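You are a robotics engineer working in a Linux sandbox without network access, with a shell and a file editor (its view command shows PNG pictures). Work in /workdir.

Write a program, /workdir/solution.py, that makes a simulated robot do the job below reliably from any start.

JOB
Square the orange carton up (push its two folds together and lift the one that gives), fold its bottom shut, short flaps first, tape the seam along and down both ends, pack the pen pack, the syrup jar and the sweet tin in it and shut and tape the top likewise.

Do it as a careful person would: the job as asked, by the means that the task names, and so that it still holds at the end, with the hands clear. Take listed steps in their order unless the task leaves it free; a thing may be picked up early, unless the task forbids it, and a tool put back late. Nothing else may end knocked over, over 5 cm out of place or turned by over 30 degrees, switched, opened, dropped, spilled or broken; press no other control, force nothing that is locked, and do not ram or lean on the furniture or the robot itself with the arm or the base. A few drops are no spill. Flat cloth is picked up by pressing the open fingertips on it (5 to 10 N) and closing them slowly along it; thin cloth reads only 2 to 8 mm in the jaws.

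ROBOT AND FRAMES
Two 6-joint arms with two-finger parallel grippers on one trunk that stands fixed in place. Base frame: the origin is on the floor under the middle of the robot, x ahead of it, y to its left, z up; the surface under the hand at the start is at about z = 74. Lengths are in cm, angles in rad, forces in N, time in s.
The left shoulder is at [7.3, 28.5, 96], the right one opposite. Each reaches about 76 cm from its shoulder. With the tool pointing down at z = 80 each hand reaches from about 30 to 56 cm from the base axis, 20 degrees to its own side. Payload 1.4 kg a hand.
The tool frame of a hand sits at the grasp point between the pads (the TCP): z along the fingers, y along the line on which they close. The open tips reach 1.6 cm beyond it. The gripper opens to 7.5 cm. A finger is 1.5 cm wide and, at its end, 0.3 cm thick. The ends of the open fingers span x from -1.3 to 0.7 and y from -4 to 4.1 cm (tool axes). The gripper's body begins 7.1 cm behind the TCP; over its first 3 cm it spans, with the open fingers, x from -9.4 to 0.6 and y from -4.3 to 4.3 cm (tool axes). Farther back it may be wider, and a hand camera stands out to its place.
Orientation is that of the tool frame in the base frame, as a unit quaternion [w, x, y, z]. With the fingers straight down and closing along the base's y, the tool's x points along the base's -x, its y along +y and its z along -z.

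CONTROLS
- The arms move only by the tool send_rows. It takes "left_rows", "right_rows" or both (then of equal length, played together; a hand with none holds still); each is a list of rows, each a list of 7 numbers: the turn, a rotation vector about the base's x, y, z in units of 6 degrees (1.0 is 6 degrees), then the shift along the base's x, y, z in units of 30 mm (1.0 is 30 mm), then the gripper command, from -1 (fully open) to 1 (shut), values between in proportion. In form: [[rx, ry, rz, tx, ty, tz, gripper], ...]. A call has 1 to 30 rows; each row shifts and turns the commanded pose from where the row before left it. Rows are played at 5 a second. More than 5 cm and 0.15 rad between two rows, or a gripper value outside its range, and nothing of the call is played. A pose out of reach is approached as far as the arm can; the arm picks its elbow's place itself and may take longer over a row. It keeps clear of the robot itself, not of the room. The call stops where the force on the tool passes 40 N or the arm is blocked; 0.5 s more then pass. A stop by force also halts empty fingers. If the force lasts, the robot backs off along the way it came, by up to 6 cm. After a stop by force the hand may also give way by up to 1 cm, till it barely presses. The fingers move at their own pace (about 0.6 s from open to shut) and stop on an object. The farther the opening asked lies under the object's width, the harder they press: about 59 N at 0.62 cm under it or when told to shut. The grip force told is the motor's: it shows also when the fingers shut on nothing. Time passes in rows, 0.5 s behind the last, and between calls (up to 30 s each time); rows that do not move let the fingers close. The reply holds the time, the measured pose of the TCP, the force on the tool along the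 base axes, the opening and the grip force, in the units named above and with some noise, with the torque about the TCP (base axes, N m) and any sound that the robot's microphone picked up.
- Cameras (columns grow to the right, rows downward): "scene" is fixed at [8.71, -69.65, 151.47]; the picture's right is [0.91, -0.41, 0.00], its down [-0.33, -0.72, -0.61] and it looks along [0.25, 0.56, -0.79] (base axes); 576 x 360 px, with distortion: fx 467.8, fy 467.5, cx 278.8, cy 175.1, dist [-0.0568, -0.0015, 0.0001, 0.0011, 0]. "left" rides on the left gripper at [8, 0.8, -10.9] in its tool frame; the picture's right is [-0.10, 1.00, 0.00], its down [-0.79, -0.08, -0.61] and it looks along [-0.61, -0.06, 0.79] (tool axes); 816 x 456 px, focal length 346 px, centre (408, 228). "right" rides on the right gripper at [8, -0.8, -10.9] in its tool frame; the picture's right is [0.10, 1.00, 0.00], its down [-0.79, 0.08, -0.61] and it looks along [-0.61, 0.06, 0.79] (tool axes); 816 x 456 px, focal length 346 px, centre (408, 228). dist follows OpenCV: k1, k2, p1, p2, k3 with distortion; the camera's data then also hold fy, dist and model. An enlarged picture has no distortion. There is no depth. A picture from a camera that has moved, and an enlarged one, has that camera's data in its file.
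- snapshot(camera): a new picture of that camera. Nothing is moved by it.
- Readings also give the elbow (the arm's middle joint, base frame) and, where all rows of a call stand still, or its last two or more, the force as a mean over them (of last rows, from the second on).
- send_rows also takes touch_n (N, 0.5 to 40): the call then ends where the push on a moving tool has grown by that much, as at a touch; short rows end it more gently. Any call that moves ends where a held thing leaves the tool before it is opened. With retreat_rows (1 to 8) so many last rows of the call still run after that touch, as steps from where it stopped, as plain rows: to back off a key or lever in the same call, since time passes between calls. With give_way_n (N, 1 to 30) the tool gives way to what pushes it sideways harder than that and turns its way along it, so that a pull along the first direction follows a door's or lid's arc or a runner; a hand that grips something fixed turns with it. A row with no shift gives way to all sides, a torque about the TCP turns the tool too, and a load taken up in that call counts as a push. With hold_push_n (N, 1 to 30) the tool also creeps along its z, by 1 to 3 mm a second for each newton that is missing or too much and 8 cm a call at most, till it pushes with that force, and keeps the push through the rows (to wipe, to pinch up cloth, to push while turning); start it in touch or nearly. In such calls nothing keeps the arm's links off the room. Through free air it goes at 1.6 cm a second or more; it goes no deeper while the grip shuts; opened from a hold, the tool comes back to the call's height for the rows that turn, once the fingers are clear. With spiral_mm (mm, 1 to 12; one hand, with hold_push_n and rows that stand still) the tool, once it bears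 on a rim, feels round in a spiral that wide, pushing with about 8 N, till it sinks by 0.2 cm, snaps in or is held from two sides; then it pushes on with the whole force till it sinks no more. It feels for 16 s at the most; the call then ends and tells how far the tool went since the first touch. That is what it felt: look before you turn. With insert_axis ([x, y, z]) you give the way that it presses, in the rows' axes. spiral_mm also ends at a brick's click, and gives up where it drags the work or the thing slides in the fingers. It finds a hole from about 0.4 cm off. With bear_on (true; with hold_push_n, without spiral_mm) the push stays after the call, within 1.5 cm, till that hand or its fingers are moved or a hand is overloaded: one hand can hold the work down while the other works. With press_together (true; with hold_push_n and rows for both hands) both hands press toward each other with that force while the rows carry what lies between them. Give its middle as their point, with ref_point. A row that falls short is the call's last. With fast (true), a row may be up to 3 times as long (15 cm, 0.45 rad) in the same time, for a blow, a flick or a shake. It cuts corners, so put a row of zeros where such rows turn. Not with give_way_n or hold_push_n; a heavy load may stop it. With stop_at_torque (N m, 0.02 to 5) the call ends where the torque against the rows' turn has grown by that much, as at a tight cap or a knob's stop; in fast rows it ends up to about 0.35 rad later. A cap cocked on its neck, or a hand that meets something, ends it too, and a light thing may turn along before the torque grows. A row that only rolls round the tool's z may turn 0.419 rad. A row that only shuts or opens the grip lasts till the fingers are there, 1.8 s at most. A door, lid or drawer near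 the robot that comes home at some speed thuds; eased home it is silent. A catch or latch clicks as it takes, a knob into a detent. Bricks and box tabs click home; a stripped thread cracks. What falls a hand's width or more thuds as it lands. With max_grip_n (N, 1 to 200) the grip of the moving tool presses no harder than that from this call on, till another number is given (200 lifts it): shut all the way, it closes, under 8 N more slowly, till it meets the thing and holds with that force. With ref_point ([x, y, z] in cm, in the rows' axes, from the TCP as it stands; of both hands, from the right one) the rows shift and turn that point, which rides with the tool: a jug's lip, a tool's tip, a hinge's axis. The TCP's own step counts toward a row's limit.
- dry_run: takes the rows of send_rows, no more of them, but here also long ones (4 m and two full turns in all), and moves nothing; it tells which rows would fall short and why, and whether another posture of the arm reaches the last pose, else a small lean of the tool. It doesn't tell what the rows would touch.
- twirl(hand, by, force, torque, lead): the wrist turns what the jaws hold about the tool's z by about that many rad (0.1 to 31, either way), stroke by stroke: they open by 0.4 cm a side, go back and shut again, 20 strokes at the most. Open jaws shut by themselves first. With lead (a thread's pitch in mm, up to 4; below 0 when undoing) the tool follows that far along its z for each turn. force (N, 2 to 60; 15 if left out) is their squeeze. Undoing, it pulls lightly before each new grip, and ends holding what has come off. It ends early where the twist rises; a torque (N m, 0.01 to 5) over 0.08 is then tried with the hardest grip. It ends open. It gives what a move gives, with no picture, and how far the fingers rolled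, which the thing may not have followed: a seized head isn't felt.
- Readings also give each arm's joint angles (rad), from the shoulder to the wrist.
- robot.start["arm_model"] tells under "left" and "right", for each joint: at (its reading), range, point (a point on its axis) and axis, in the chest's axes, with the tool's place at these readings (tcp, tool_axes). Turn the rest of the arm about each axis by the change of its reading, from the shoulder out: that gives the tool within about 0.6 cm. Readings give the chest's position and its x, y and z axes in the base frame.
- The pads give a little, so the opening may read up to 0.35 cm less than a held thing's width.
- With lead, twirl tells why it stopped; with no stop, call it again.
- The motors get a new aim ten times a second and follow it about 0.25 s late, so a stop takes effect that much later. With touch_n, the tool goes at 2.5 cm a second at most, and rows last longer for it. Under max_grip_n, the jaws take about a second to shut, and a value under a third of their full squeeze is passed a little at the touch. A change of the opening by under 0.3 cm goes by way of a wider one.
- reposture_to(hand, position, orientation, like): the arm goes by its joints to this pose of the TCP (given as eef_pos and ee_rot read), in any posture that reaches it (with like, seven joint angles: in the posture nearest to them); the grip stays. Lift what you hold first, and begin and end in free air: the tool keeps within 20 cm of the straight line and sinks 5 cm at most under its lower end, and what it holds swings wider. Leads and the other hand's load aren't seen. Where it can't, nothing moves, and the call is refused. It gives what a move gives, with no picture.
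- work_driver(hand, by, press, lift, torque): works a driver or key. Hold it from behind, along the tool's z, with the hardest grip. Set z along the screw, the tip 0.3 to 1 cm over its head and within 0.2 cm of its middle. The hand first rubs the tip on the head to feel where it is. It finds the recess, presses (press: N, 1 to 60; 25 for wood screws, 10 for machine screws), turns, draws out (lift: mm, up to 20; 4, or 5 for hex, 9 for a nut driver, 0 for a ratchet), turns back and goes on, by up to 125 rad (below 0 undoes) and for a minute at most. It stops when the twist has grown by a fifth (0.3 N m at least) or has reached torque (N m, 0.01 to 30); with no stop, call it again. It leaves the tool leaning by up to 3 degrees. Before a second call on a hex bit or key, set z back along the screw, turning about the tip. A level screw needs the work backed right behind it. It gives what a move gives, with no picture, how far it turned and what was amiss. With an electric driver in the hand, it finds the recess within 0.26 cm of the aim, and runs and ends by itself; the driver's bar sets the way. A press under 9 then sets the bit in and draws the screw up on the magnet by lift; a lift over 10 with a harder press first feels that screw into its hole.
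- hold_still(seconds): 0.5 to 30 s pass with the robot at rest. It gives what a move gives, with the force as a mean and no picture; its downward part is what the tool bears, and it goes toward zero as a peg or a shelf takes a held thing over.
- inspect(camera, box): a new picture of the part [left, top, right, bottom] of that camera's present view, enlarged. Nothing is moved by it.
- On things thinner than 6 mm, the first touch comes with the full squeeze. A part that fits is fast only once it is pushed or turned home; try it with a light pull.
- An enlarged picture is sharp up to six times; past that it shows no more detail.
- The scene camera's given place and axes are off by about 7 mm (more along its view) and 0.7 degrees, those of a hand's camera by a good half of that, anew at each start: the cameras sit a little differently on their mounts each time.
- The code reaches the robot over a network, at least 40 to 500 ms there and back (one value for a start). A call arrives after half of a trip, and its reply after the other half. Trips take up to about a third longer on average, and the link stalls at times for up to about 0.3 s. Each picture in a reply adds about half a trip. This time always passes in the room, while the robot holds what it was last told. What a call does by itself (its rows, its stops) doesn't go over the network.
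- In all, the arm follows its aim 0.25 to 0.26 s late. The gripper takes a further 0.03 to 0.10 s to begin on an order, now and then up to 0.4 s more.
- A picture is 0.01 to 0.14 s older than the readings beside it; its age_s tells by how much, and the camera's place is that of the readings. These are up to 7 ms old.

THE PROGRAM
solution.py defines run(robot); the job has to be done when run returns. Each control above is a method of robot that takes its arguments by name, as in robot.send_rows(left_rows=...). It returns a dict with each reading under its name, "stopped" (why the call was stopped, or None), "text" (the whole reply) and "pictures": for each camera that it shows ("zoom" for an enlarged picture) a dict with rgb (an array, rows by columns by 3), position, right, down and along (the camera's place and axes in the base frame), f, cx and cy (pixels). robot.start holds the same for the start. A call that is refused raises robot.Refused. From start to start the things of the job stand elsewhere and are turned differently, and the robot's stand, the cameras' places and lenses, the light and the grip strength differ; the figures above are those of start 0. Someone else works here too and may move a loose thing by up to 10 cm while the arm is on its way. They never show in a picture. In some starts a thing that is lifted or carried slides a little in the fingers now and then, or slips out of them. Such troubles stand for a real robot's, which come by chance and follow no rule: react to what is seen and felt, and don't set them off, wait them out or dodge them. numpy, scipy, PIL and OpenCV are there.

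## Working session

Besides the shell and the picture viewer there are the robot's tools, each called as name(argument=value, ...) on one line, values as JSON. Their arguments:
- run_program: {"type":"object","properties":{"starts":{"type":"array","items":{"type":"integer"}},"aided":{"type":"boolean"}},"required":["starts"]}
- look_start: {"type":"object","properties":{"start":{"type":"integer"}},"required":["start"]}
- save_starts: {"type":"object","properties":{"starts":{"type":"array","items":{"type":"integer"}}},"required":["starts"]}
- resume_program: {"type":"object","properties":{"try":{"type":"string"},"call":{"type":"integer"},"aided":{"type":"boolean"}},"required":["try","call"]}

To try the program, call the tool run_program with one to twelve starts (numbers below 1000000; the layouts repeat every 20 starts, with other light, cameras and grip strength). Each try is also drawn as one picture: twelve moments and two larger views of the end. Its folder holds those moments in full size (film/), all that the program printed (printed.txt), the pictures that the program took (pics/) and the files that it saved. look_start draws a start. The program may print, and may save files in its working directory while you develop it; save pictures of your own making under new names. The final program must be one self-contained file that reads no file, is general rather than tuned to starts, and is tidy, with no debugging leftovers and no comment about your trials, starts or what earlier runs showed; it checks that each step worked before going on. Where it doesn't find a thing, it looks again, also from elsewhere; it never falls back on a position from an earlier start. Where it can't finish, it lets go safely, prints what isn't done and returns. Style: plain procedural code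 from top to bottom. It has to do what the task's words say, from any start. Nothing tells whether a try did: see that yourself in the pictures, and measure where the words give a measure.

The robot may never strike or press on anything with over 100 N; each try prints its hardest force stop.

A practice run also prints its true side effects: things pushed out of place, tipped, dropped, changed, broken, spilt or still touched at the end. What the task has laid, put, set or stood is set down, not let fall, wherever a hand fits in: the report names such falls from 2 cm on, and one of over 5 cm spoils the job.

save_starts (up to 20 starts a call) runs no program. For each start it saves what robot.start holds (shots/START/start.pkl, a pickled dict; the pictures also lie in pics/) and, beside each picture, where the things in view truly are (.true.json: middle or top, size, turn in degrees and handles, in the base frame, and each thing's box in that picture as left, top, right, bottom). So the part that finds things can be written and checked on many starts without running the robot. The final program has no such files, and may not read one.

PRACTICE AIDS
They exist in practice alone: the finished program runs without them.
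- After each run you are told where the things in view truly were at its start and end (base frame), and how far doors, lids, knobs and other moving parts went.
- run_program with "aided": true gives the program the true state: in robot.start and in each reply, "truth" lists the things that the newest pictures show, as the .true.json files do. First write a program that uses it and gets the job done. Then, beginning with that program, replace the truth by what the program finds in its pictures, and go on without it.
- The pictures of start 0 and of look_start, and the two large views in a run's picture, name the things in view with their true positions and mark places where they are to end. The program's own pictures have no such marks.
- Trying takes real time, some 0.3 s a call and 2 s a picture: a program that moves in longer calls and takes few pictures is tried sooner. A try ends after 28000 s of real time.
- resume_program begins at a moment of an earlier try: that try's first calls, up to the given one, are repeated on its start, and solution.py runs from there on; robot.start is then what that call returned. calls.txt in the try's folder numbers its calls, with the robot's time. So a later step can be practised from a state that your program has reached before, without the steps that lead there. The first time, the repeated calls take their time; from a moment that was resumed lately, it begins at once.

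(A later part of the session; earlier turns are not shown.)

View /workdir/v/a.png

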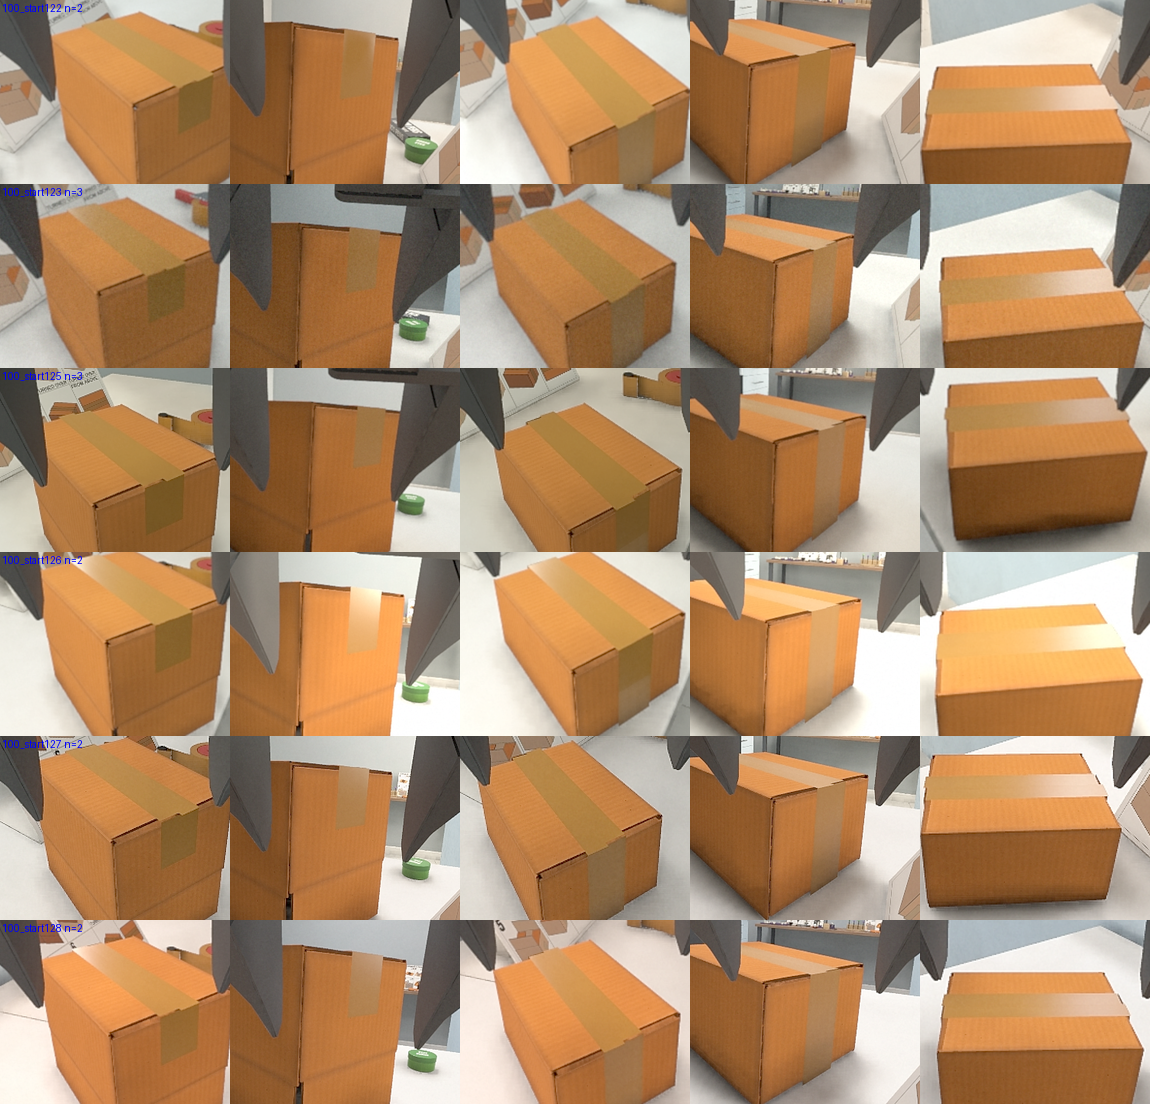

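run_program(starts=[121,124,131,132,136,137,140,146,149,158])

```text
start 121: the program ran to its end; ended at 1050 s after 525 calls; force stops 0; side effects: none; picture: runs/102_start121/film.png
truly, at the start (base frame, cm): orange carton middle [40.6, -15.3, 74.2], turned -101.0 degrees; pen pack middle [53.8, 8.3, 75.1], turned -105.0 degrees; orange carton inside top [35.7, -14.3, 81.8], turned -101.0 degrees; syrup jar middle [54.1, 28.2, 75.9], turned 59.0 degrees; sweet tin middle [42.8, 4.9, 75.4], turned -177.0 degrees; orange carton left wall middle [41.1, -12.3, 74.8], turned to 2.0 degrees (shut 90.0, open 0.0); orange carton back wall middle [37.8, -30.0, 75.1], turned to 178.0 degrees (shut 90.0, open 0.0); orange carton front bottom flap middle [31.4, -13.5, 74.2], turned to 0.0 degrees (shut 90.0, open 0.0); orange carton left bottom flap middle [32.3, -10.6, 74.8], turned to 0.0 degrees (shut 90.0, open 0.0); orange carton back bottom flap middle [28.5, -28.2, 75.1], turned to 0.0 degrees (shut 90.0, open 0.0); orange carton front top flap middle [49.8, -17.0, 74.2], turned to 0.0 degrees (shut 90.0, open 0.0); orange carton left top flap middle [50.0, -14.0, 74.8], turned to 0.0 degrees (shut 90.0, open 0.0); orange carton back top flap middle [47.0, -31.7, 75.1], turned to 0.0 degrees (shut 90.0, open 0.0); leaflet middle [73.5, -6.6, 87.3], turned -98.0 degrees; red tape gun middle [47.3, -56.0, 76.9], turned 23.0 degrees
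truly, at the end (base frame, cm): orange carton middle [43.7, 8.1, 79.7], turned -26.0 degrees; orange carton left top flap middle [34.4, 4.3, 84.8], turned to 92.0 degrees (shut 90.0, open 0.0); orange carton back top flap middle [39.0, -2.4, 85.3], turned to 90.2 degrees (shut 90.0, open 0.0); orange carton left wall middle [30.9, 5.9, 79.7], turned to 88.0 degrees (shut 90.0, open 0.0); orange carton front top flap middle [42.0, 4.7, 85.3], turned to 90.4 degrees (shut 90.0, open 0.0); orange carton back wall middle [37.4, -5.9, 79.7], turned to 92.0 degrees (shut 90.0, open 0.0); orange carton right top flap middle [46.7, -2.0, 84.6], turned to 94.0 degrees (shut 90.0, open 0.0); orange carton right wall middle [50.1, -3.6, 79.7], turned to 88.0 degrees (shut 90.0, open 0.0)
truly, parts that move: orange carton left wall turns from 90 (shut) to 0 (open) degrees: 2 at the start, 2 to 135 on the way, 88 at the end; orange carton back wall turns from 90 (shut) to 0 (open) degrees: 178 at the start, 45 to 178 on the way, 92 at the end; orange carton front bottom flap turns from 90 (shut) to 0 (open) degrees: 0 at the start, -7.3 to 90.4 on the way, 90 at the end; orange carton left bottom flap turns from 90 (shut) to 0 (open) degrees: 0 at the start, -0.5 to 172 on the way, 89.7 at the end; orange carton back bottom flap turns from 90 (shut) to 0 (open) degrees: 0 at the start, -1.7 to 90.4 on the way, 90 at the end; orange carton front top flap turns from 90 (shut) to 0 (open) degrees: 0 at the start, -6.6 to 90.4 on the way, 90.4 at the end; orange carton left top flap turns from 90 (shut) to 0 (open) degrees: 0 at the start, -1.5 to 172 on the way, 92 at the end; orange carton back top flap turns from 90 (shut) to 0 (open) degrees: 0 at the start, -1.5 to 90.5 on the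 way, 90.2 at the end
Trouble while trying to tape the seam: stopped in row 10 (right hand): the held thing left the tool; the commanded pose is now the measured one.

start 124: the program ran to its end; ended at 891 s after 493 calls; force stops 0; side effects: none; picture: runs/102_start124/film.png
truly, at the start (base frame, cm): orange carton middle [39.0, -9.3, 74.2], turned -95.0 degrees; pen pack middle [37.7, 11.9, 75.1], turned -137.0 degrees; orange carton inside top [34.1, -8.8, 81.8], turned -95.0 degrees; syrup jar middle [63.6, 18.1, 75.9], turned -62.0 degrees; sweet tin middle [55.0, 23.4, 75.4], turned 67.0 degrees; orange carton left bottom flap middle [30.3, -5.5, 74.8], turned to 0.0 degrees (shut 90.0, open 0.0); orange carton front bottom flap middle [29.7, -8.5, 74.2], turned to 0.0 degrees (shut 90.0, open 0.0); orange carton left wall middle [39.3, -6.2, 74.8], turned to 2.0 degrees (shut 90.0, open 0.0); orange carton back bottom flap middle [28.4, -23.4, 75.1], turned to 0.0 degrees (shut 90.0, open 0.0); orange carton back wall middle [37.8, -24.2, 75.1], turned to 178.0 degrees (shut 90.0, open 0.0); orange carton left top flap middle [48.2, -7.0, 74.8], turned to 0.0 degrees (shut 90.0, open 0.0); orange carton front top flap middle [48.4, -10.0, 74.2], turned to 0.0 degrees (shut 90.0, open 0.0); orange carton right bottom flap middle [28.6, -26.4, 74.4], turned to -0.0 degrees (shut 90.0, open 0.0); orange carton right wall middle [37.5, -27.2, 74.4], turned to 2.0 degrees (shut 90.0, open 0.0); orange carton back top flap middle [47.1, -25.0, 75.1], turned to 0.0 degrees (shut 90.0, open 0.0); orange carton right top flap middle [46.5, -27.9, 74.4], turned to -0.0 degrees (shut 90.0, open 0.0)
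truly, at the end (base frame, cm): orange carton middle [45.2, 10.1, 79.7], turned -30.0 degrees; orange carton left top flap middle [35.5, 7.0, 84.8], turned to 91.0 degrees (shut 90.0, open 0.0); orange carton left wall middle [32.1, 8.9, 79.7], turned to 89.4 degrees (shut 90.0, open 0.0); orange carton front top flap middle [43.3, 6.8, 85.3], turned to 90.3 degrees (shut 90.0, open 0.0); orange carton back top flap middle [39.5, 0.1, 85.3], turned to 90.2 degrees (shut 90.0, open 0.0); orange carton back wall middle [37.5, -3.2, 79.7], turned to 90.6 degrees (shut 90.0, open 0.0); orange carton right top flap middle [47.3, -0.1, 84.8], turned to 92.2 degrees (shut 90.0, open 0.0); orange carton back bottom flap middle [39.5, 0.1, 74.2], turned to 90.0 degrees (shut 90.0, open 0.0); orange carton right wall middle [50.6, -2.0, 79.7], turned to 89.4 degrees (shut 90.0, open 0.0)
truly, parts that move: orange carton left bottom flap turns from 90 (shut) to 0 (open) degrees: 0 at the start, 0 to 172 on the way, 89.7 at the end; orange carton front bottom flap turns from 90 (shut) to 0 (open) degrees: 0 at the start, -7.4 to 90.5 on the way, 90 at the end; orange carton left wall turns from 90 (shut) to 0 (open) degrees: 2 at the start, 2 to 135 on the way, 89.4 at the end; orange carton back bottom flap turns from 90 (shut) to 0 (open) degrees: 0 at the start, 0 to 90.6 on the way, 90 at the end; orange carton back wall turns from 90 (shut) to 0 (open) degrees: 178 at the start, 45 to 178 on the way, 90.6 at the end; orange carton left top flap turns from 90 (shut) to 0 (open) degrees: 0 at the start, -1.5 to 172 on the way, 91 at the end; orange carton front top flap turns from 90 (shut) to 0 (open) degrees: 0 at the start, -6.4 to 90.4 on the way, 90.3 at the end; orange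 carton right bottom flap turns from 90 (shut) to 0 (open) degrees: -0 at the start, -0 to 172 on the way, 89.7 at the end

start 131: the program ran to its end; ended at 285 s after 153 calls; force stops 0; side effects: none; picture: runs/102_start131/film.png
truly, at the start (base frame, cm): orange carton middle [42.9, -13.0, 74.2], turned -72.0 degrees; pen pack middle [34.4, 14.6, 75.1], turned -39.0 degrees; orange carton inside top [38.2, -14.5, 81.8], turned -72.0 degrees; syrup jar middle [37.4, 3.3, 75.9], turned -159.0 degrees; sweet tin middle [56.1, 9.8, 75.4], turned -67.0 degrees; orange carton front bottom flap middle [34.0, -15.8, 74.2], turned to 0.0 degrees (shut 90.0, open 0.0); orange carton left bottom flap middle [33.5, -12.8, 74.8], turned to 0.0 degrees (shut 90.0, open 0.0); orange carton back bottom flap middle [38.6, -30.1, 75.1], turned to 0.0 degrees (shut 90.0, open 0.0); orange carton left wall middle [42.0, -10.1, 74.8], turned to 2.0 degrees (shut 90.0, open 0.0); orange carton back wall middle [47.5, -27.2, 75.1], turned to 178.0 degrees (shut 90.0, open 0.0); orange carton right bottom flap middle [39.9, -32.8, 74.4], turned to -0.0 degrees (shut 90.0, open 0.0); orange carton right wall middle [48.4, -30.1, 74.4], turned to 2.0 degrees (shut 90.0, open 0.0); orange carton left top flap middle [50.6, -7.4, 74.8], turned to 0.0 degrees (shut 90.0, open 0.0); orange carton front top flap middle [51.9, -10.1, 74.2], turned to 0.0 degrees (shut 90.0, open 0.0); orange carton back top flap middle [56.4, -24.4, 75.1], turned to 0.0 degrees (shut 90.0, open 0.0); red tape gun middle [47.5, -54.7, 76.9], turned 11.0 degrees
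truly, at the end (base frame, cm): pen pack middle [43.3, 20.3, 75.1], turned 0.0 degrees; orange carton inside top [38.2, -14.5, 81.8], turned -72.0 degrees; syrup jar middle [31.3, 19.9, 75.9], turned -140.0 degrees; sweet tin middle [56.1, 9.8, 75.4], turned -67.0 degrees; orange carton left bottom flap middle [33.5, -12.8, 74.8], turned to 0.0 degrees (shut 90.0, open 0.0); orange carton front bottom flap middle [34.0, -15.8, 74.2], turned to 0.0 degrees (shut 90.0, open 0.0); orange carton back bottom flap middle [38.6, -30.1, 75.1], turned to 0.0 degrees (shut 90.0, open 0.0); orange carton left wall middle [42.0, -10.1, 74.8], turned to 2.0 degrees (shut 90.0, open 0.0); orange carton right bottom flap middle [39.9, -32.8, 74.4], turned to -0.0 degrees (shut 90.0, open 0.0); orange carton back wall middle [47.5, -27.2, 75.1], turned to 178.0 degrees (shut 90.0, open 0.0); orange carton right wall middle [48.4, -30.1, 74.4], turned to 2.0 degrees (shut 90.0, open 0.0); orange carton left top flap middle [50.6, -7.4, 74.8], turned to 0.0 degrees (shut 90.0, open 0.0); orange carton front top flap middle [51.9, -10.1, 74.2], turned to 0.0 degrees (shut 90.0, open 0.0)
truly, parts that move: orange carton front bottom flap turns from 90 (shut) to 0 (open) degrees: 0 at the start, 0 to 0 on the way, 0 at the end; orange carton left bottom flap turns from 90 (shut) to 0 (open) degrees: 0 at the start, 0 to 0 on the way, 0 at the end; orange carton back bottom flap turns from 90 (shut) to 0 (open) degrees: 0 at the start, 0 to 0 on the way, 0 at the end; orange carton left wall turns from 90 (shut) to 0 (open) degrees: 2 at the start, 2 to 2 on the way, 2 at the end; orange carton back wall turns from 90 (shut) to 0 (open) degrees: 178 at the start, 178 to 178 on the way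, 178 at the end; orange carton right bottom flap turns from 90 (shut) to 0 (open) degrees: -0 at the start, -0 to -0 on the way, -0 at the end; orange carton right wall turns from 90 (shut) to 0 (open) degrees: 2 at the start, 2 to 2 on the way, 2 at the end; orange carton left top flap turns from 90 (shut) to 0 (open) degrees: 0 at the start, 0 to 0 on the way, 0 at the end
Trouble while trying to move the goods aside: the sweet tin is not where it was seen.
Trouble while trying to move the goods aside: the sweet tin is not where it was seen.
Trouble while trying to move the goods aside: the sweet tin is not where it was seen.
Trouble while trying to move the goods aside: the sweet tin is not where it was seen.
Trouble while trying to move the goods aside: the sweet tin is not where it was seen.
Trouble while trying to move the goods aside: the sweet tin is not where it was seen.
Trouble while trying to move the goods aside: the sweet tin is not where it was seen.
Stopped because several tries to move the goods aside failed. Not done: move the goods aside, square the carton up, stand it bottom up, fold its bottom shut, tape its bottom, lay the tape gun aside, tip it on end, stand it upright, pack the goods, fold its top shut, tape its top, put the tape gun back.

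start 132: the program ran to its end; ended at 1209 s after 528 calls; force stops 0; side effects: none; picture: runs/102_start132/film.png
truly, at the start (base frame, cm): orange carton middle [38.5, -15.9, 74.2], turned -87.0 degrees; pen pack middle [54.8, 3.8, 75.1], turned 80.0 degrees; orange carton inside top [33.5, -16.2, 81.8], turned -87.0 degrees; syrup jar middle [29.9, 9.2, 75.9], turned 95.0 degrees; sweet tin middle [37.8, 4.5, 75.4], turned 136.0 degrees; orange carton back wall middle [39.2, -30.9, 75.1], turned to 178.0 degrees (shut 90.0, open 0.0); orange carton left wall middle [38.3, -12.9, 74.8], turned to 2.0 degrees (shut 90.0, open 0.0); orange carton back bottom flap middle [29.9, -31.4, 75.1], turned to 0.0 degrees (shut 90.0, open 0.0); orange carton right wall middle [39.4, -33.9, 74.4], turned to 2.0 degrees (shut 90.0, open 0.0); orange carton front bottom flap middle [29.1, -16.4, 74.2], turned to 0.0 degrees (shut 90.0, open 0.0); orange carton back top flap middle [48.6, -30.4, 75.1], turned to 0.0 degrees (shut 90.0, open 0.0); orange carton left bottom flap middle [29.3, -13.4, 74.8], turned to 0.0 degrees (shut 90.0, open 0.0); orange carton front top flap middle [47.8, -15.5, 74.2], turned to 0.0 degrees (shut 90.0, open 0.0); orange carton left top flap middle [47.3, -12.5, 74.8], turned to 0.0 degrees (shut 90.0, open 0.0); leaflet middle [70.6, -27.7, 87.3], turned -91.0 degrees; red tape gun middle [50.9, -60.9, 76.9], turned 3.0 degrees
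truly, at the end (base frame, cm): orange carton middle [43.5, 8.3, 79.7], turned -26.0 degrees; orange carton left top flap middle [34.3, 4.4, 84.9], turned to 90.1 degrees (shut 90.0, open 0.0); orange carton back top flap middle [38.9, -2.4, 85.3], turned to 90.1 degrees (shut 90.0, open 0.0); orange carton left wall middle [30.8, 6.0, 79.7], turned to 87.4 degrees (shut 90.0, open 0.0); orange carton front top flap middle [41.8, 4.8, 85.3], turned to 90.3 degrees (shut 90.0, open 0.0); orange carton back wall middle [37.2, -5.8, 79.7], turned to 92.6 degrees (shut 90.0, open 0.0); orange carton right top flap middle [46.4, -1.9, 84.9], turned to 90.5 degrees (shut 90.0, open 0.0); orange carton right wall middle [49.9, -3.5, 79.7], turned to 87.4 degrees (shut 90.0, open 0.0)
truly, parts that move: orange carton back wall turns from 90 (shut) to 0 (open) degrees: 178 at the start, 45 to 178 on the way, 92.6 at the end; orange carton left wall turns from 90 (shut) to 0 (open) degrees: 2 at the start, 2 to 135 on the way, 87.4 at the end; orange carton back bottom flap turns from 90 (shut) to 0 (open) degrees: 0 at the start, 0 to 90.4 on the way, 90 at the end; orange carton right wall turns from 90 (shut) to 0 (open) degrees: 2 at the start, 2 to 135 on the way, 87.4 at the end; orange carton front bottom flap turns from 90 (shut) to 0 (open) degrees: 0 at the start, -8.4 to 90.4 on the way, 90 at the end; orange carton back top flap turns from 90 (shut) to 0 (open) degrees: 0 at the start, -0.7 to 90.3 on the way, 90.1 at the end; orange carton left bottom flap turns from 90 (shut) to 0 (open) degrees: 0 at the start, -1.8 to 169.1 on the way, 89.7 at the end; orange carton front top flap turns from 90 (shut) to 0 (open) degrees: 0 at the start, -8.2 to 90.3 on the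 way, 90.3 at the end

start 136: the program ran to its end; ended at 999 s after 526 calls; force stops 0; side effects: none; picture: runs/102_start136/film.png
truly, at the start (base frame, cm): orange carton middle [34.5, -9.1, 74.2], turned -68.0 degrees; pen pack middle [52.4, 9.2, 75.1], turned -21.0 degrees; orange carton inside top [29.9, -10.9, 81.8], turned -68.0 degrees; syrup jar middle [50.7, 30.2, 75.9], turned -62.0 degrees; sweet tin middle [35.9, 9.6, 75.4], turned -127.0 degrees; orange carton left bottom flap middle [25.0, -9.6, 74.8], turned to 0.0 degrees (shut 90.0, open 0.0); orange carton front bottom flap middle [25.7, -12.5, 74.2], turned to 0.0 degrees (shut 90.0, open 0.0); orange carton left wall middle [33.4, -6.3, 74.8], turned to 2.0 degrees (shut 90.0, open 0.0); orange carton left top flap middle [41.7, -3.0, 74.8], turned to 0.0 degrees (shut 90.0, open 0.0); orange carton back bottom flap middle [31.3, -26.5, 75.1], turned to 0.0 degrees (shut 90.0, open 0.0); orange carton back wall middle [40.0, -23.0, 75.1], turned to 178.0 degrees (shut 90.0, open 0.0); orange carton front top flap middle [43.2, -5.6, 74.2], turned to 0.0 degrees (shut 90.0, open 0.0); orange carton right bottom flap middle [32.8, -29.1, 74.4], turned to -0.0 degrees (shut 90.0, open 0.0); orange carton right wall middle [41.1, -25.8, 74.4], turned to 2.0 degrees (shut 90.0, open 0.0); orange carton back top flap middle [48.7, -19.5, 75.1], turned to 0.0 degrees (shut 90.0, open 0.0)
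truly, at the end (base frame, cm): orange carton middle [44.4, 9.5, 79.7], turned -31.0 degrees; orange carton left top flap middle [34.9, 6.3, 84.9], turned to 90.0 degrees (shut 90.0, open 0.0); orange carton left wall middle [31.5, 8.1, 79.7], turned to 87.4 degrees (shut 90.0, open 0.0); orange carton front top flap middle [42.4, 6.2, 85.3], turned to 90.3 degrees (shut 90.0, open 0.0); orange carton back top flap middle [39.1, -0.8, 85.3], turned to 90.1 degrees (shut 90.0, open 0.0); orange carton back wall middle [37.1, -4.1, 79.7], turned to 92.6 degrees (shut 90.0, open 0.0); orange carton right top flap middle [46.6, -0.9, 84.9], turned to 90.1 degrees (shut 90.0, open 0.0); orange carton right wall middle [50.0, -2.7, 79.7], turned to 87.4 degrees (shut 90.0, open 0.0)
truly, parts that move: orange carton left bottom flap turns from 90 (shut) to 0 (open) degrees: 0 at the start, -0.6 to 172 on the way, 89.7 at the end; orange carton front bottom flap turns from 90 (shut) to 0 (open) degrees: 0 at the start, -7 to 90.4 on the way, 90 at the end; orange carton left wall turns from 90 (shut) to 0 (open) degrees: 2 at the start, 2 to 135 on the way, 87.4 at the end; orange carton left top flap turns from 90 (shut) to 0 (open) degrees: 0 at the start, -1.5 to 166.8 on the way, 90 at the end; orange carton back bottom flap turns from 90 (shut) to 0 (open) degrees: 0 at the start, 0 to 90.4 on the way, 90 at the end; orange carton back wall turns from 90 (shut) to 0 (open) degrees: 178 at the start, 45 to 178 on the way, 92.6 at the end; orange carton front top flap turns from 90 (shut) to 0 (open) degrees: 0 at the start, -7 to 90.3 on the way, 90.3 at the end; orange carton right bottom flap turns from 90 (shut) to 0 (open) degrees: -0 at the start, -0 to 170.6 on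 the way, 89.7 at the end
Trouble while trying to tape the seam: stopped in row 12 (right hand): the held thing left the tool; the commanded pose is now the measured one.

start 137: the program ran to its end; ended at 914 s after 510 calls; force stops 0; side effects: none; picture: runs/102_start137/film.png
truly, at the start (base frame, cm): orange carton middle [36.5, -22.5, 74.2], turned -90.0 degrees; pen pack middle [48.7, 11.1, 75.1], turned 77.0 degrees; orange carton inside top [31.5, -22.5, 81.8], turned -90.0 degrees; syrup jar middle [56.3, -2.2, 75.9], turned 154.0 degrees; sweet tin middle [34.4, 14.1, 75.4], turned 78.0 degrees; orange carton left bottom flap middle [27.5, -19.5, 74.8], turned to 0.0 degrees (shut 90.0, open 0.0); orange carton front bottom flap middle [27.1, -22.5, 74.2], turned to 0.0 degrees (shut 90.0, open 0.0); orange carton left wall middle [36.5, -19.5, 74.8], turned to 2.0 degrees (shut 90.0, open 0.0); orange carton back bottom flap middle [27.1, -37.5, 75.1], turned to 0.0 degrees (shut 90.0, open 0.0); orange carton back wall middle [36.5, -37.5, 75.1], turned to 178.0 degrees (shut 90.0, open 0.0); orange carton left top flap middle [45.5, -19.5, 74.8], turned to 0.0 degrees (shut 90.0, open 0.0); orange carton front top flap middle [45.9, -22.5, 74.2], turned to 0.0 degrees (shut 90.0, open 0.0); orange carton back top flap middle [45.9, -37.5, 75.1], turned to 0.0 degrees (shut 90.0, open 0.0); leaflet middle [71.4, -30.0, 87.3], turned -90.0 degrees; red tape gun middle [39.9, -63.8, 76.9], turned 5.0 degrees
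truly, at the end (base frame, cm): orange carton middle [44.1, 9.1, 79.7], turned -32.0 degrees; orange carton left top flap middle [34.6, 6.1, 84.9], turned to 90.7 degrees (shut 90.0, open 0.0); orange carton left wall middle [31.3, 8.0, 79.7], turned to 87.6 degrees (shut 90.0, open 0.0); orange carton back top flap middle [38.6, -1.1, 85.3], turned to 90.3 degrees (shut 90.0, open 0.0); orange carton front top flap middle [42.1, 5.8, 85.3], turned to 89.9 degrees (shut 90.0, open 0.0); orange carton back wall middle [36.6, -4.3, 79.7], turned to 92.4 degrees (shut 90.0, open 0.0); orange carton right top flap middle [46.1, -1.4, 84.8], turned to 92.0 degrees (shut 90.0, open 0.0); orange carton right wall middle [49.5, -3.3, 79.7], turned to 87.6 degrees (shut 90.0, open 0.0)
truly, parts that move: orange carton left bottom flap turns from 90 (shut) to 0 (open) degrees: 0 at the start, 0 to 172 on the way, 89.7 at the end; orange carton front bottom flap turns from 90 (shut) to 0 (open) degrees: 0 at the start, -7.8 to 90.4 on the way, 90 at the end; orange carton left wall turns from 90 (shut) to 0 (open) degrees: 2 at the start, 2 to 135 on the way, 87.6 at the end; orange carton back bottom flap turns from 90 (shut) to 0 (open) degrees: 0 at the start, 0 to 90.4 on the way, 90 at the end; orange carton back wall turns from 90 (shut) to 0 (open) degrees: 178 at the start, 45 to 178 on the way, 92.4 at the end; orange carton left top flap turns from 90 (shut) to 0 (open) degrees: 0 at the start, -1.5 to 172 on the way, 90.7 at the end; orange carton front top flap turns from 90 (shut) to 0 (open) degrees: 0 at the start, -7 to 90.3 on the way, 89.9 at the end; orange carton back top flap turns from 90 (shut) to 0 (open) degrees: 0 at the start, -2.9 to 90.4 on the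 way, 90.3 at the end

start 140: the program ran to its end; ended at 1218 s after 566 calls; force stops 0; side effects: none; picture: runs/102_start140/film.png
truly, at the start (base frame, cm): orange carton middle [31.5, -17.5, 74.2], turned -90.0 degrees; pen pack middle [38.4, 0.1, 75.1], turned -3.0 degrees; orange carton inside top [26.5, -17.5, 81.8], turned -90.0 degrees; syrup jar middle [19.3, 6.8, 75.9], turned 12.0 degrees; sweet tin middle [32.1, 18.5, 75.4], turned 17.0 degrees; orange carton back wall middle [31.5, -32.5, 75.1], turned to 178.0 degrees (shut 90.0, open 0.0); orange carton left wall middle [31.5, -14.5, 74.8], turned to 2.0 degrees (shut 90.0, open 0.0); orange carton back bottom flap middle [22.1, -32.5, 75.1], turned to 0.0 degrees (shut 90.0, open 0.0); orange carton right wall middle [31.5, -35.5, 74.4], turned to 2.0 degrees (shut 90.0, open 0.0); orange carton back top flap middle [40.9, -32.5, 75.1], turned to 0.0 degrees (shut 90.0, open 0.0); orange carton front bottom flap middle [22.1, -17.5, 74.2], turned to 0.0 degrees (shut 90.0, open 0.0); orange carton front top flap middle [40.9, -17.5, 74.2], turned to 0.0 degrees (shut 90.0, open 0.0); orange carton left bottom flap middle [22.5, -14.5, 74.8], turned to 0.0 degrees (shut 90.0, open 0.0); orange carton left top flap middle [40.5, -14.5, 74.8], turned to 0.0 degrees (shut 90.0, open 0.0); orange carton right bottom flap middle [22.5, -35.5, 74.4], turned to -0.0 degrees (shut 90.0, open 0.0); orange carton right top flap middle [40.5, -35.5, 74.4], turned to -0.0 degrees (shut 90.0, open 0.0)
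truly, at the end (base frame, cm): orange carton middle [45.6, 9.4, 79.7], turned -33.0 degrees; orange carton left top flap middle [36.0, 6.6, 84.8], turned to 91.3 degrees (shut 90.0, open 0.0); orange carton left wall middle [32.7, 8.5, 79.7], turned to 87.4 degrees (shut 90.0, open 0.0); orange carton front top flap middle [43.5, 6.2, 85.3], turned to 90.3 degrees (shut 90.0, open 0.0); orange carton back top flap middle [39.9, -0.7, 85.3], turned to 90.2 degrees (shut 90.0, open 0.0); orange carton back wall middle [37.9, -3.9, 79.7], turned to 92.6 degrees (shut 90.0, open 0.0); orange carton right top flap middle [47.4, -1.1, 84.5], turned to 95.7 degrees (shut 90.0, open 0.0); orange carton back bottom flap middle [39.9, -0.7, 74.2], turned to 90.0 degrees (shut 90.0, open 0.0); orange carton right wall middle [50.7, -3.1, 79.7], turned to 87.4 degrees (shut 90.0, open 0.0)
truly, parts that move: orange carton back wall turns from 90 (shut) to 0 (open) degrees: 178 at the start, 45 to 178 on the way, 92.6 at the end; orange carton left wall turns from 90 (shut) to 0 (open) degrees: 2 at the start, 2 to 135 on the way, 87.4 at the end; orange carton back bottom flap turns from 90 (shut) to 0 (open) degrees: 0 at the start, 0 to 90.4 on the way, 90 at the end; orange carton right wall turns from 90 (shut) to 0 (open) degrees: 2 at the start, 2 to 135 on the way, 87.4 at the end; orange carton back top flap turns from 90 (shut) to 0 (open) degrees: 0 at the start, -1.4 to 90.5 on the way, 90.2 at the end; orange carton front bottom flap turns from 90 (shut) to 0 (open) degrees: 0 at the start, -7.4 to 90.4 on the way, 90 at the end; orange carton front top flap turns from 90 (shut) to 0 (open) degrees: 0 at the start, -7.1 to 90.4 on the way, 90.3 at the end; orange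 carton left bottom flap turns from 90 (shut) to 0 (open) degrees: 0 at the start, -0.6 to 172 on the way, 89.7 at the end

start 146: the program ran to its end; ended at 1113 s after 607 calls; force stops 0; side effects: none; picture: runs/102_start146/film.png
truly, at the start (base frame, cm): orange carton middle [42.8, -22.3, 74.2], turned -102.0 degrees; pen pack middle [59.3, 13.6, 75.1], turned -83.0 degrees; orange carton inside top [37.9, -21.3, 81.8], turned -102.0 degrees; syrup jar middle [34.2, 9.0, 75.9], turned 12.0 degrees; sweet tin middle [57.2, -6.3, 75.4], turned -74.0 degrees; orange carton front bottom flap middle [33.6, -20.3, 74.2], turned to 0.0 degrees (shut 90.0, open 0.0); orange carton back bottom flap middle [30.4, -35.0, 75.1], turned to 0.0 degrees (shut 90.0, open 0.0); orange carton left bottom flap middle [34.6, -17.5, 74.8], turned to 0.0 degrees (shut 90.0, open 0.0); orange carton back wall middle [39.5, -37.0, 75.1], turned to 178.0 degrees (shut 90.0, open 0.0); orange carton left wall middle [43.4, -19.4, 74.8], turned to 2.0 degrees (shut 90.0, open 0.0); orange carton front top flap middle [51.9, -24.4, 74.2], turned to 0.0 degrees (shut 90.0, open 0.0); orange carton left top flap middle [52.2, -21.3, 74.8], turned to 0.0 degrees (shut 90.0, open 0.0); orange carton back top flap middle [48.7, -39.0, 75.1], turned to 0.0 degrees (shut 90.0, open 0.0)
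truly, at the end (base frame, cm): orange carton middle [40.6, 8.2, 79.7], turned -18.0 degrees; orange carton left top flap middle [32.0, 3.0, 84.9], turned to 90.1 degrees (shut 90.0, open 0.0); orange carton back top flap middle [37.5, -2.9, 85.3], turned to 90.1 degrees (shut 90.0, open 0.0); orange carton front top flap middle [39.4, 4.6, 85.3], turned to 90.3 degrees (shut 90.0, open 0.0); orange carton left wall middle [28.3, 4.1, 79.7], turned to 88.1 degrees (shut 90.0, open 0.0); orange carton back wall middle [36.3, -6.6, 79.7], turned to 91.9 degrees (shut 90.0, open 0.0); orange carton right top flap middle [45.0, -1.4, 84.9], turned to 90.4 degrees (shut 90.0, open 0.0); orange carton right wall middle [48.6, -2.5, 79.7], turned to 88.1 degrees (shut 90.0, open 0.0)
truly, parts that move: orange carton front bottom flap turns from 90 (shut) to 0 (open) degrees: 0 at the start, -8.2 to 90.3 on the way, 90 at the end; orange carton back bottom flap turns from 90 (shut) to 0 (open) degrees: 0 at the start, -0.2 to 90.3 on the way, 90 at the end; orange carton left bottom flap turns from 90 (shut) to 0 (open) degrees: 0 at the start, -1 to 172 on the way, 89.7 at the end; orange carton back wall turns from 90 (shut) to 0 (open) degrees: 178 at the start, 45 to 178 on the way, 91.9 at the end; orange carton left wall turns from 90 (shut) to 0 (open) degrees: 2 at the start, 2 to 135 on the way, 88.1 at the end; orange carton front top flap turns from 90 (shut) to 0 (open) degrees: 0 at the start, -7.6 to 90.4 on the way, 90.3 at the end; orange carton left top flap turns from 90 (shut) to 0 (open) degrees: 0 at the start, -1.7 to 166.8 on the way, 90.1 at the end; orange carton back top flap turns from 90 (shut) to 0 (open) degrees: 0 at the start, 0 to 90.4 on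 the way, 90.1 at the end
Trouble while trying to move the goods aside: the fingers missed the pen pack.

start 149: the program ran to its end; ended at 885 s after 478 calls; force stops 0; side effects: none; picture: runs/102_start149/film.png
truly, at the start (base frame, cm): orange carton middle [46.4, -10.3, 74.2], turned -78.0 degrees; pen pack middle [53.3, 9.0, 75.1], turned -11.0 degrees; orange carton inside top [41.5, -11.3, 81.8], turned -78.0 degrees; syrup jar middle [43.1, 26.4, 75.9], turned 117.0 degrees; sweet tin middle [44.4, 18.4, 75.4], turned 14.0 degrees; orange carton front bottom flap middle [37.2, -12.3, 74.2], turned to 0.0 degrees (shut 90.0, open 0.0); orange carton left bottom flap middle [36.9, -9.2, 74.8], turned to 0.0 degrees (shut 90.0, open 0.0); orange carton back bottom flap middle [40.3, -26.9, 75.1], turned to 0.0 degrees (shut 90.0, open 0.0); orange carton right bottom flap middle [41.3, -29.8, 74.4], turned to -0.0 degrees (shut 90.0, open 0.0); orange carton left wall middle [45.7, -7.4, 74.8], turned to 2.0 degrees (shut 90.0, open 0.0); orange carton back wall middle [49.4, -25.0, 75.1], turned to 178.0 degrees (shut 90.0, open 0.0); orange carton right wall middle [50.1, -27.9, 74.4], turned to 2.0 degrees (shut 90.0, open 0.0); orange carton left top flap middle [54.5, -5.5, 74.8], turned to 0.0 degrees (shut 90.0, open 0.0); orange carton front top flap middle [55.5, -8.4, 74.2], turned to 0.0 degrees (shut 90.0, open 0.0); orange carton back top flap middle [58.6, -23.0, 75.1], turned to 0.0 degrees (shut 90.0, open 0.0); orange carton right top flap middle [58.9, -26.1, 74.4], turned to -0.0 degrees (shut 90.0, open 0.0)
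truly, at the end (base frame, cm): orange carton middle [45.9, 9.4, 79.7], turned -31.0 degrees; orange carton left top flap middle [36.2, 6.3, 84.9], turned to 90.0 degrees (shut 90.0, open 0.0); orange carton left wall middle [32.9, 8.2, 79.7], turned to 89.1 degrees (shut 90.0, open 0.0); orange carton back top flap middle [40.2, -0.6, 85.3], turned to 90.2 degrees (shut 90.0, open 0.0); orange carton front top flap middle [43.9, 6.1, 85.3], turned to 90.3 degrees (shut 90.0, open 0.0); orange carton back wall middle [38.2, -3.9, 79.7], turned to 90.9 degrees (shut 90.0, open 0.0); orange carton right top flap middle [47.9, -0.8, 84.7], turned to 92.6 degrees (shut 90.0, open 0.0); orange carton back bottom flap middle [40.2, -0.6, 74.2], turned to 90.0 degrees (shut 90.0, open 0.0); orange carton right wall middle [51.2, -2.8, 79.7], turned to 89.1 degrees (shut 90.0, open 0.0)
truly, parts that move: orange carton front bottom flap turns from 90 (shut) to 0 (open) degrees: 0 at the start, -7 to 90.3 on the way, 90 at the end; orange carton left bottom flap turns from 90 (shut) to 0 (open) degrees: 0 at the start, 0 to 172 on the way, 89.7 at the end; orange carton back bottom flap turns from 90 (shut) to 0 (open) degrees: 0 at the start, 0 to 90.6 on the way, 90 at the end; orange carton right bottom flap turns from 90 (shut) to 0 (open) degrees: -0 at the start, -0 to 172 on the way, 89.7 at the end; orange carton left wall turns from 90 (shut) to 0 (open) degrees: 2 at the start, 2 to 135 on the way, 89.1 at the end; orange carton back wall turns from 90 (shut) to 0 (open) degrees: 178 at the start, 45 to 178 on the way, 90.9 at the end; orange carton right wall turns from 90 (shut) to 0 (open) degrees: 2 at the start, 2 to 135 on the way, 89.1 at the end; orange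 carton left top flap turns from 90 (shut) to 0 (open) degrees: 0 at the start, -1.5 to 170.3 on the way, 90 at the end

start 158: the program ran to its end; ended at 1016 s after 576 calls; force stops 0; side effects: none; picture: runs/102_start158/film.png
truly, at the start (base frame, cm): orange carton middle [33.8, -3.1, 74.2], turned -76.0 degrees; pen pack middle [52.5, 2.1, 75.1], turned -57.0 degrees; orange carton inside top [29.0, -4.3, 81.8], turned -76.0 degrees; syrup jar middle [55.7, 31.8, 75.9], turned -92.0 degrees; sweet tin middle [44.6, 18.7, 75.4], turned 117.0 degrees; orange carton back wall middle [37.5, -17.6, 75.1], turned to 178.0 degrees (shut 90.0, open 0.0); orange carton back bottom flap middle [28.4, -19.9, 75.1], turned to 0.0 degrees (shut 90.0, open 0.0); orange carton front bottom flap middle [24.7, -5.4, 74.2], turned to 0.0 degrees (shut 90.0, open 0.0); orange carton left wall middle [33.1, -0.2, 74.8], turned to 2.0 degrees (shut 90.0, open 0.0); orange carton left bottom flap middle [24.4, -2.4, 74.8], turned to 0.0 degrees (shut 90.0, open 0.0); orange carton back top flap middle [46.6, -15.3, 75.1], turned to 0.0 degrees (shut 90.0, open 0.0); orange carton front top flap middle [42.9, -0.8, 74.2], turned to 0.0 degrees (shut 90.0, open 0.0); orange carton left top flap middle [41.8, 2.0, 74.8], turned to 0.0 degrees (shut 90.0, open 0.0); red tape gun middle [40.1, -46.2, 76.9], turned 9.0 degrees
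truly, at the end (base frame, cm): orange carton middle [44.4, 10.0, 79.7], turned -30.0 degrees; orange carton left top flap middle [35.0, 6.8, 84.9], turned to 90.4 degrees (shut 90.0, open 0.0); orange carton left wall middle [31.6, 8.5, 79.7], turned to 87.4 degrees (shut 90.0, open 0.0); orange carton front top flap middle [42.5, 6.7, 85.3], turned to 90.3 degrees (shut 90.0, open 0.0); orange carton back top flap middle [39.2, -0.3, 85.3], turned to 90.2 degrees (shut 90.0, open 0.0); orange carton back wall middle [37.3, -3.6, 79.7], turned to 92.6 degrees (shut 90.0, open 0.0); orange carton right top flap middle [46.7, -0.3, 84.8], turned to 91.6 degrees (shut 90.0, open 0.0); orange carton right wall middle [50.1, -2.1, 79.7], turned to 87.4 degrees (shut 90.0, open 0.0); red tape gun middle [40.7, -46.7, 76.9], turned 9.0 degrees
truly, parts that move: orange carton back wall turns from 90 (shut) to 0 (open) degrees: 178 at the start, 45 to 178 on the way, 92.6 at the end; orange carton back bottom flap turns from 90 (shut) to 0 (open) degrees: 0 at the start, 0 to 90.4 on the way, 90 at the end; orange carton front bottom flap turns from 90 (shut) to 0 (open) degrees: 0 at the start, -7.5 to 90.4 on the way, 90 at the end; orange carton left wall turns from 90 (shut) to 0 (open) degrees: 2 at the start, 2 to 135 on the way, 87.4 at the end; orange carton left bottom flap turns from 90 (shut) to 0 (open) degrees: 0 at the start, -0.6 to 172 on the way, 89.7 at the end; orange carton back top flap turns from 90 (shut) to 0 (open) degrees: 0 at the start, -0.9 to 90.4 on the way, 90.2 at the end; orange carton front top flap turns from 90 (shut) to 0 (open) degrees: 0 at the start, -7.6 to 90.3 on the way, 90.3 at the end; orange carton left top flap turns from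 90 (shut) to 0 (open) degrees: 0 at the start, -1.5 to 172 on the way, 90.4 at the end
Trouble while trying to tape the seam: stopped in row 10 (right hand): the held thing left the tool; the commanded pose is now the measured one.
Trouble while trying to tape the seam: stopped in row 12 (right hand): the held thing left the tool; the commanded pose is now the measured one.
```

```bash
cd /workdir; ./py dev/snap.py 4 .42 102_start131 24-62; cat src/2_see.py | sed -n 1,445p | grep -n "^def \|^[A-Z_]* =" | tr '\n' ';' | cut -c1-2500
```

```text
4:FINGERS = np.array([(135, 370), (312, 175), (325, 175), (338, 215), (338, 345), (505, 345), (484, 185), (500, 160), (545, 205), (655, 295),;7:COLOURS = {"orange": (26, 14, 0.48), "buff": (30, 14, 0.32), "red": (358, 11, 0.3), "green": (115, 35, 0.25)};9:HAND_ERROR = vec(2.5, 2.5, 2.5, 0.7, 0.7, 0.7);12:def ramp(value, low, high):;16:def colour_maps(rgb):;26:def colour_cast(rgb):;33:def remounted(view):;47:def make_view(hand, picture, read, gap):;57:def look(hand):;62:def project(view, points, error=None):;70:def sample(image, pixels):;74:def slab(middle, *edges):;79:def drum(middle, radius, bottom, top):;83:def silhouette(size, parts):;90:def edge_misses(view, colour, corners, starts, reach):;113:def fit(views, colour, shape, guess, spread, slack=1.0):;143:def table_grid(height):;147:def likely_places(views, colour, parts, yaws):;167:def looking(target, way, dip, distance):;174:WATCH = {"left": looking(WORK_PLACE + Z * 84, -55, 36, 47), "right": looking(WORK_PLACE + Z * 85.5, 50, 37, 46)};175:FAR_WATCH = {"right": looking(vec(48, -3, 82), 100, 20, 28)};176:SURVEYS = [{"left": looking(vec(46, 2, TABLE), -40, 47, 54), "right": looking(vec(44, -32, TABLE), 25, 44, 50)},;186:MODELS = {"pen pack": ("black", [slab(0, X * 13, Y * 4.5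, Z * 2.2)], 180),;190:TINTS = {"pen pack": (20, 30, 0.25, 0.3), "syrup jar": (350, 19, 0.8, 0.25), "sweet tin": (100, 50, 0.65, 0.4)};192:GUN_PARTS = [(0, np.array([(x, y, -2.8) for x, y in ((1.9, -1.3), (1.9, 4), (11.7, 4.5), (19.7, -2.6), (19.4, -3.4))])),;198:def carton_parts(posture, shear, flaps):;216:def spot(along, across, height):;221:def carton_shape(posture):;225:def carton_values():;229:def best_fit(views, colour, shape, guesses, spread, slack=1.0):;233:def match_carton(views, postures):;253:def locate_carton(*postures):;263:def aligned(view):;269:def sighted(hand, along):;285:def flap_edge(view, end):;295:def noted(name):;299:def in_reach(hand, place):;303:def in_carton(place):;307:def size_of(name, keel):;312:def fit_good(view, name, keel):;333:def gun_cover(view, colours, keel, values):;343:def gun_guesses(view, keel):;354:def fit_gun(view, keel):;372:def match_thing(view, name, least):;384:def look_closely(hand, name):;388:def find(*names, first=0):;401:def carton_samples(view, key, stations, acrosses):;407:def match_packed(view, name):;421:def roller_seen(view):;436:def tape_shows(view, stations):;
```

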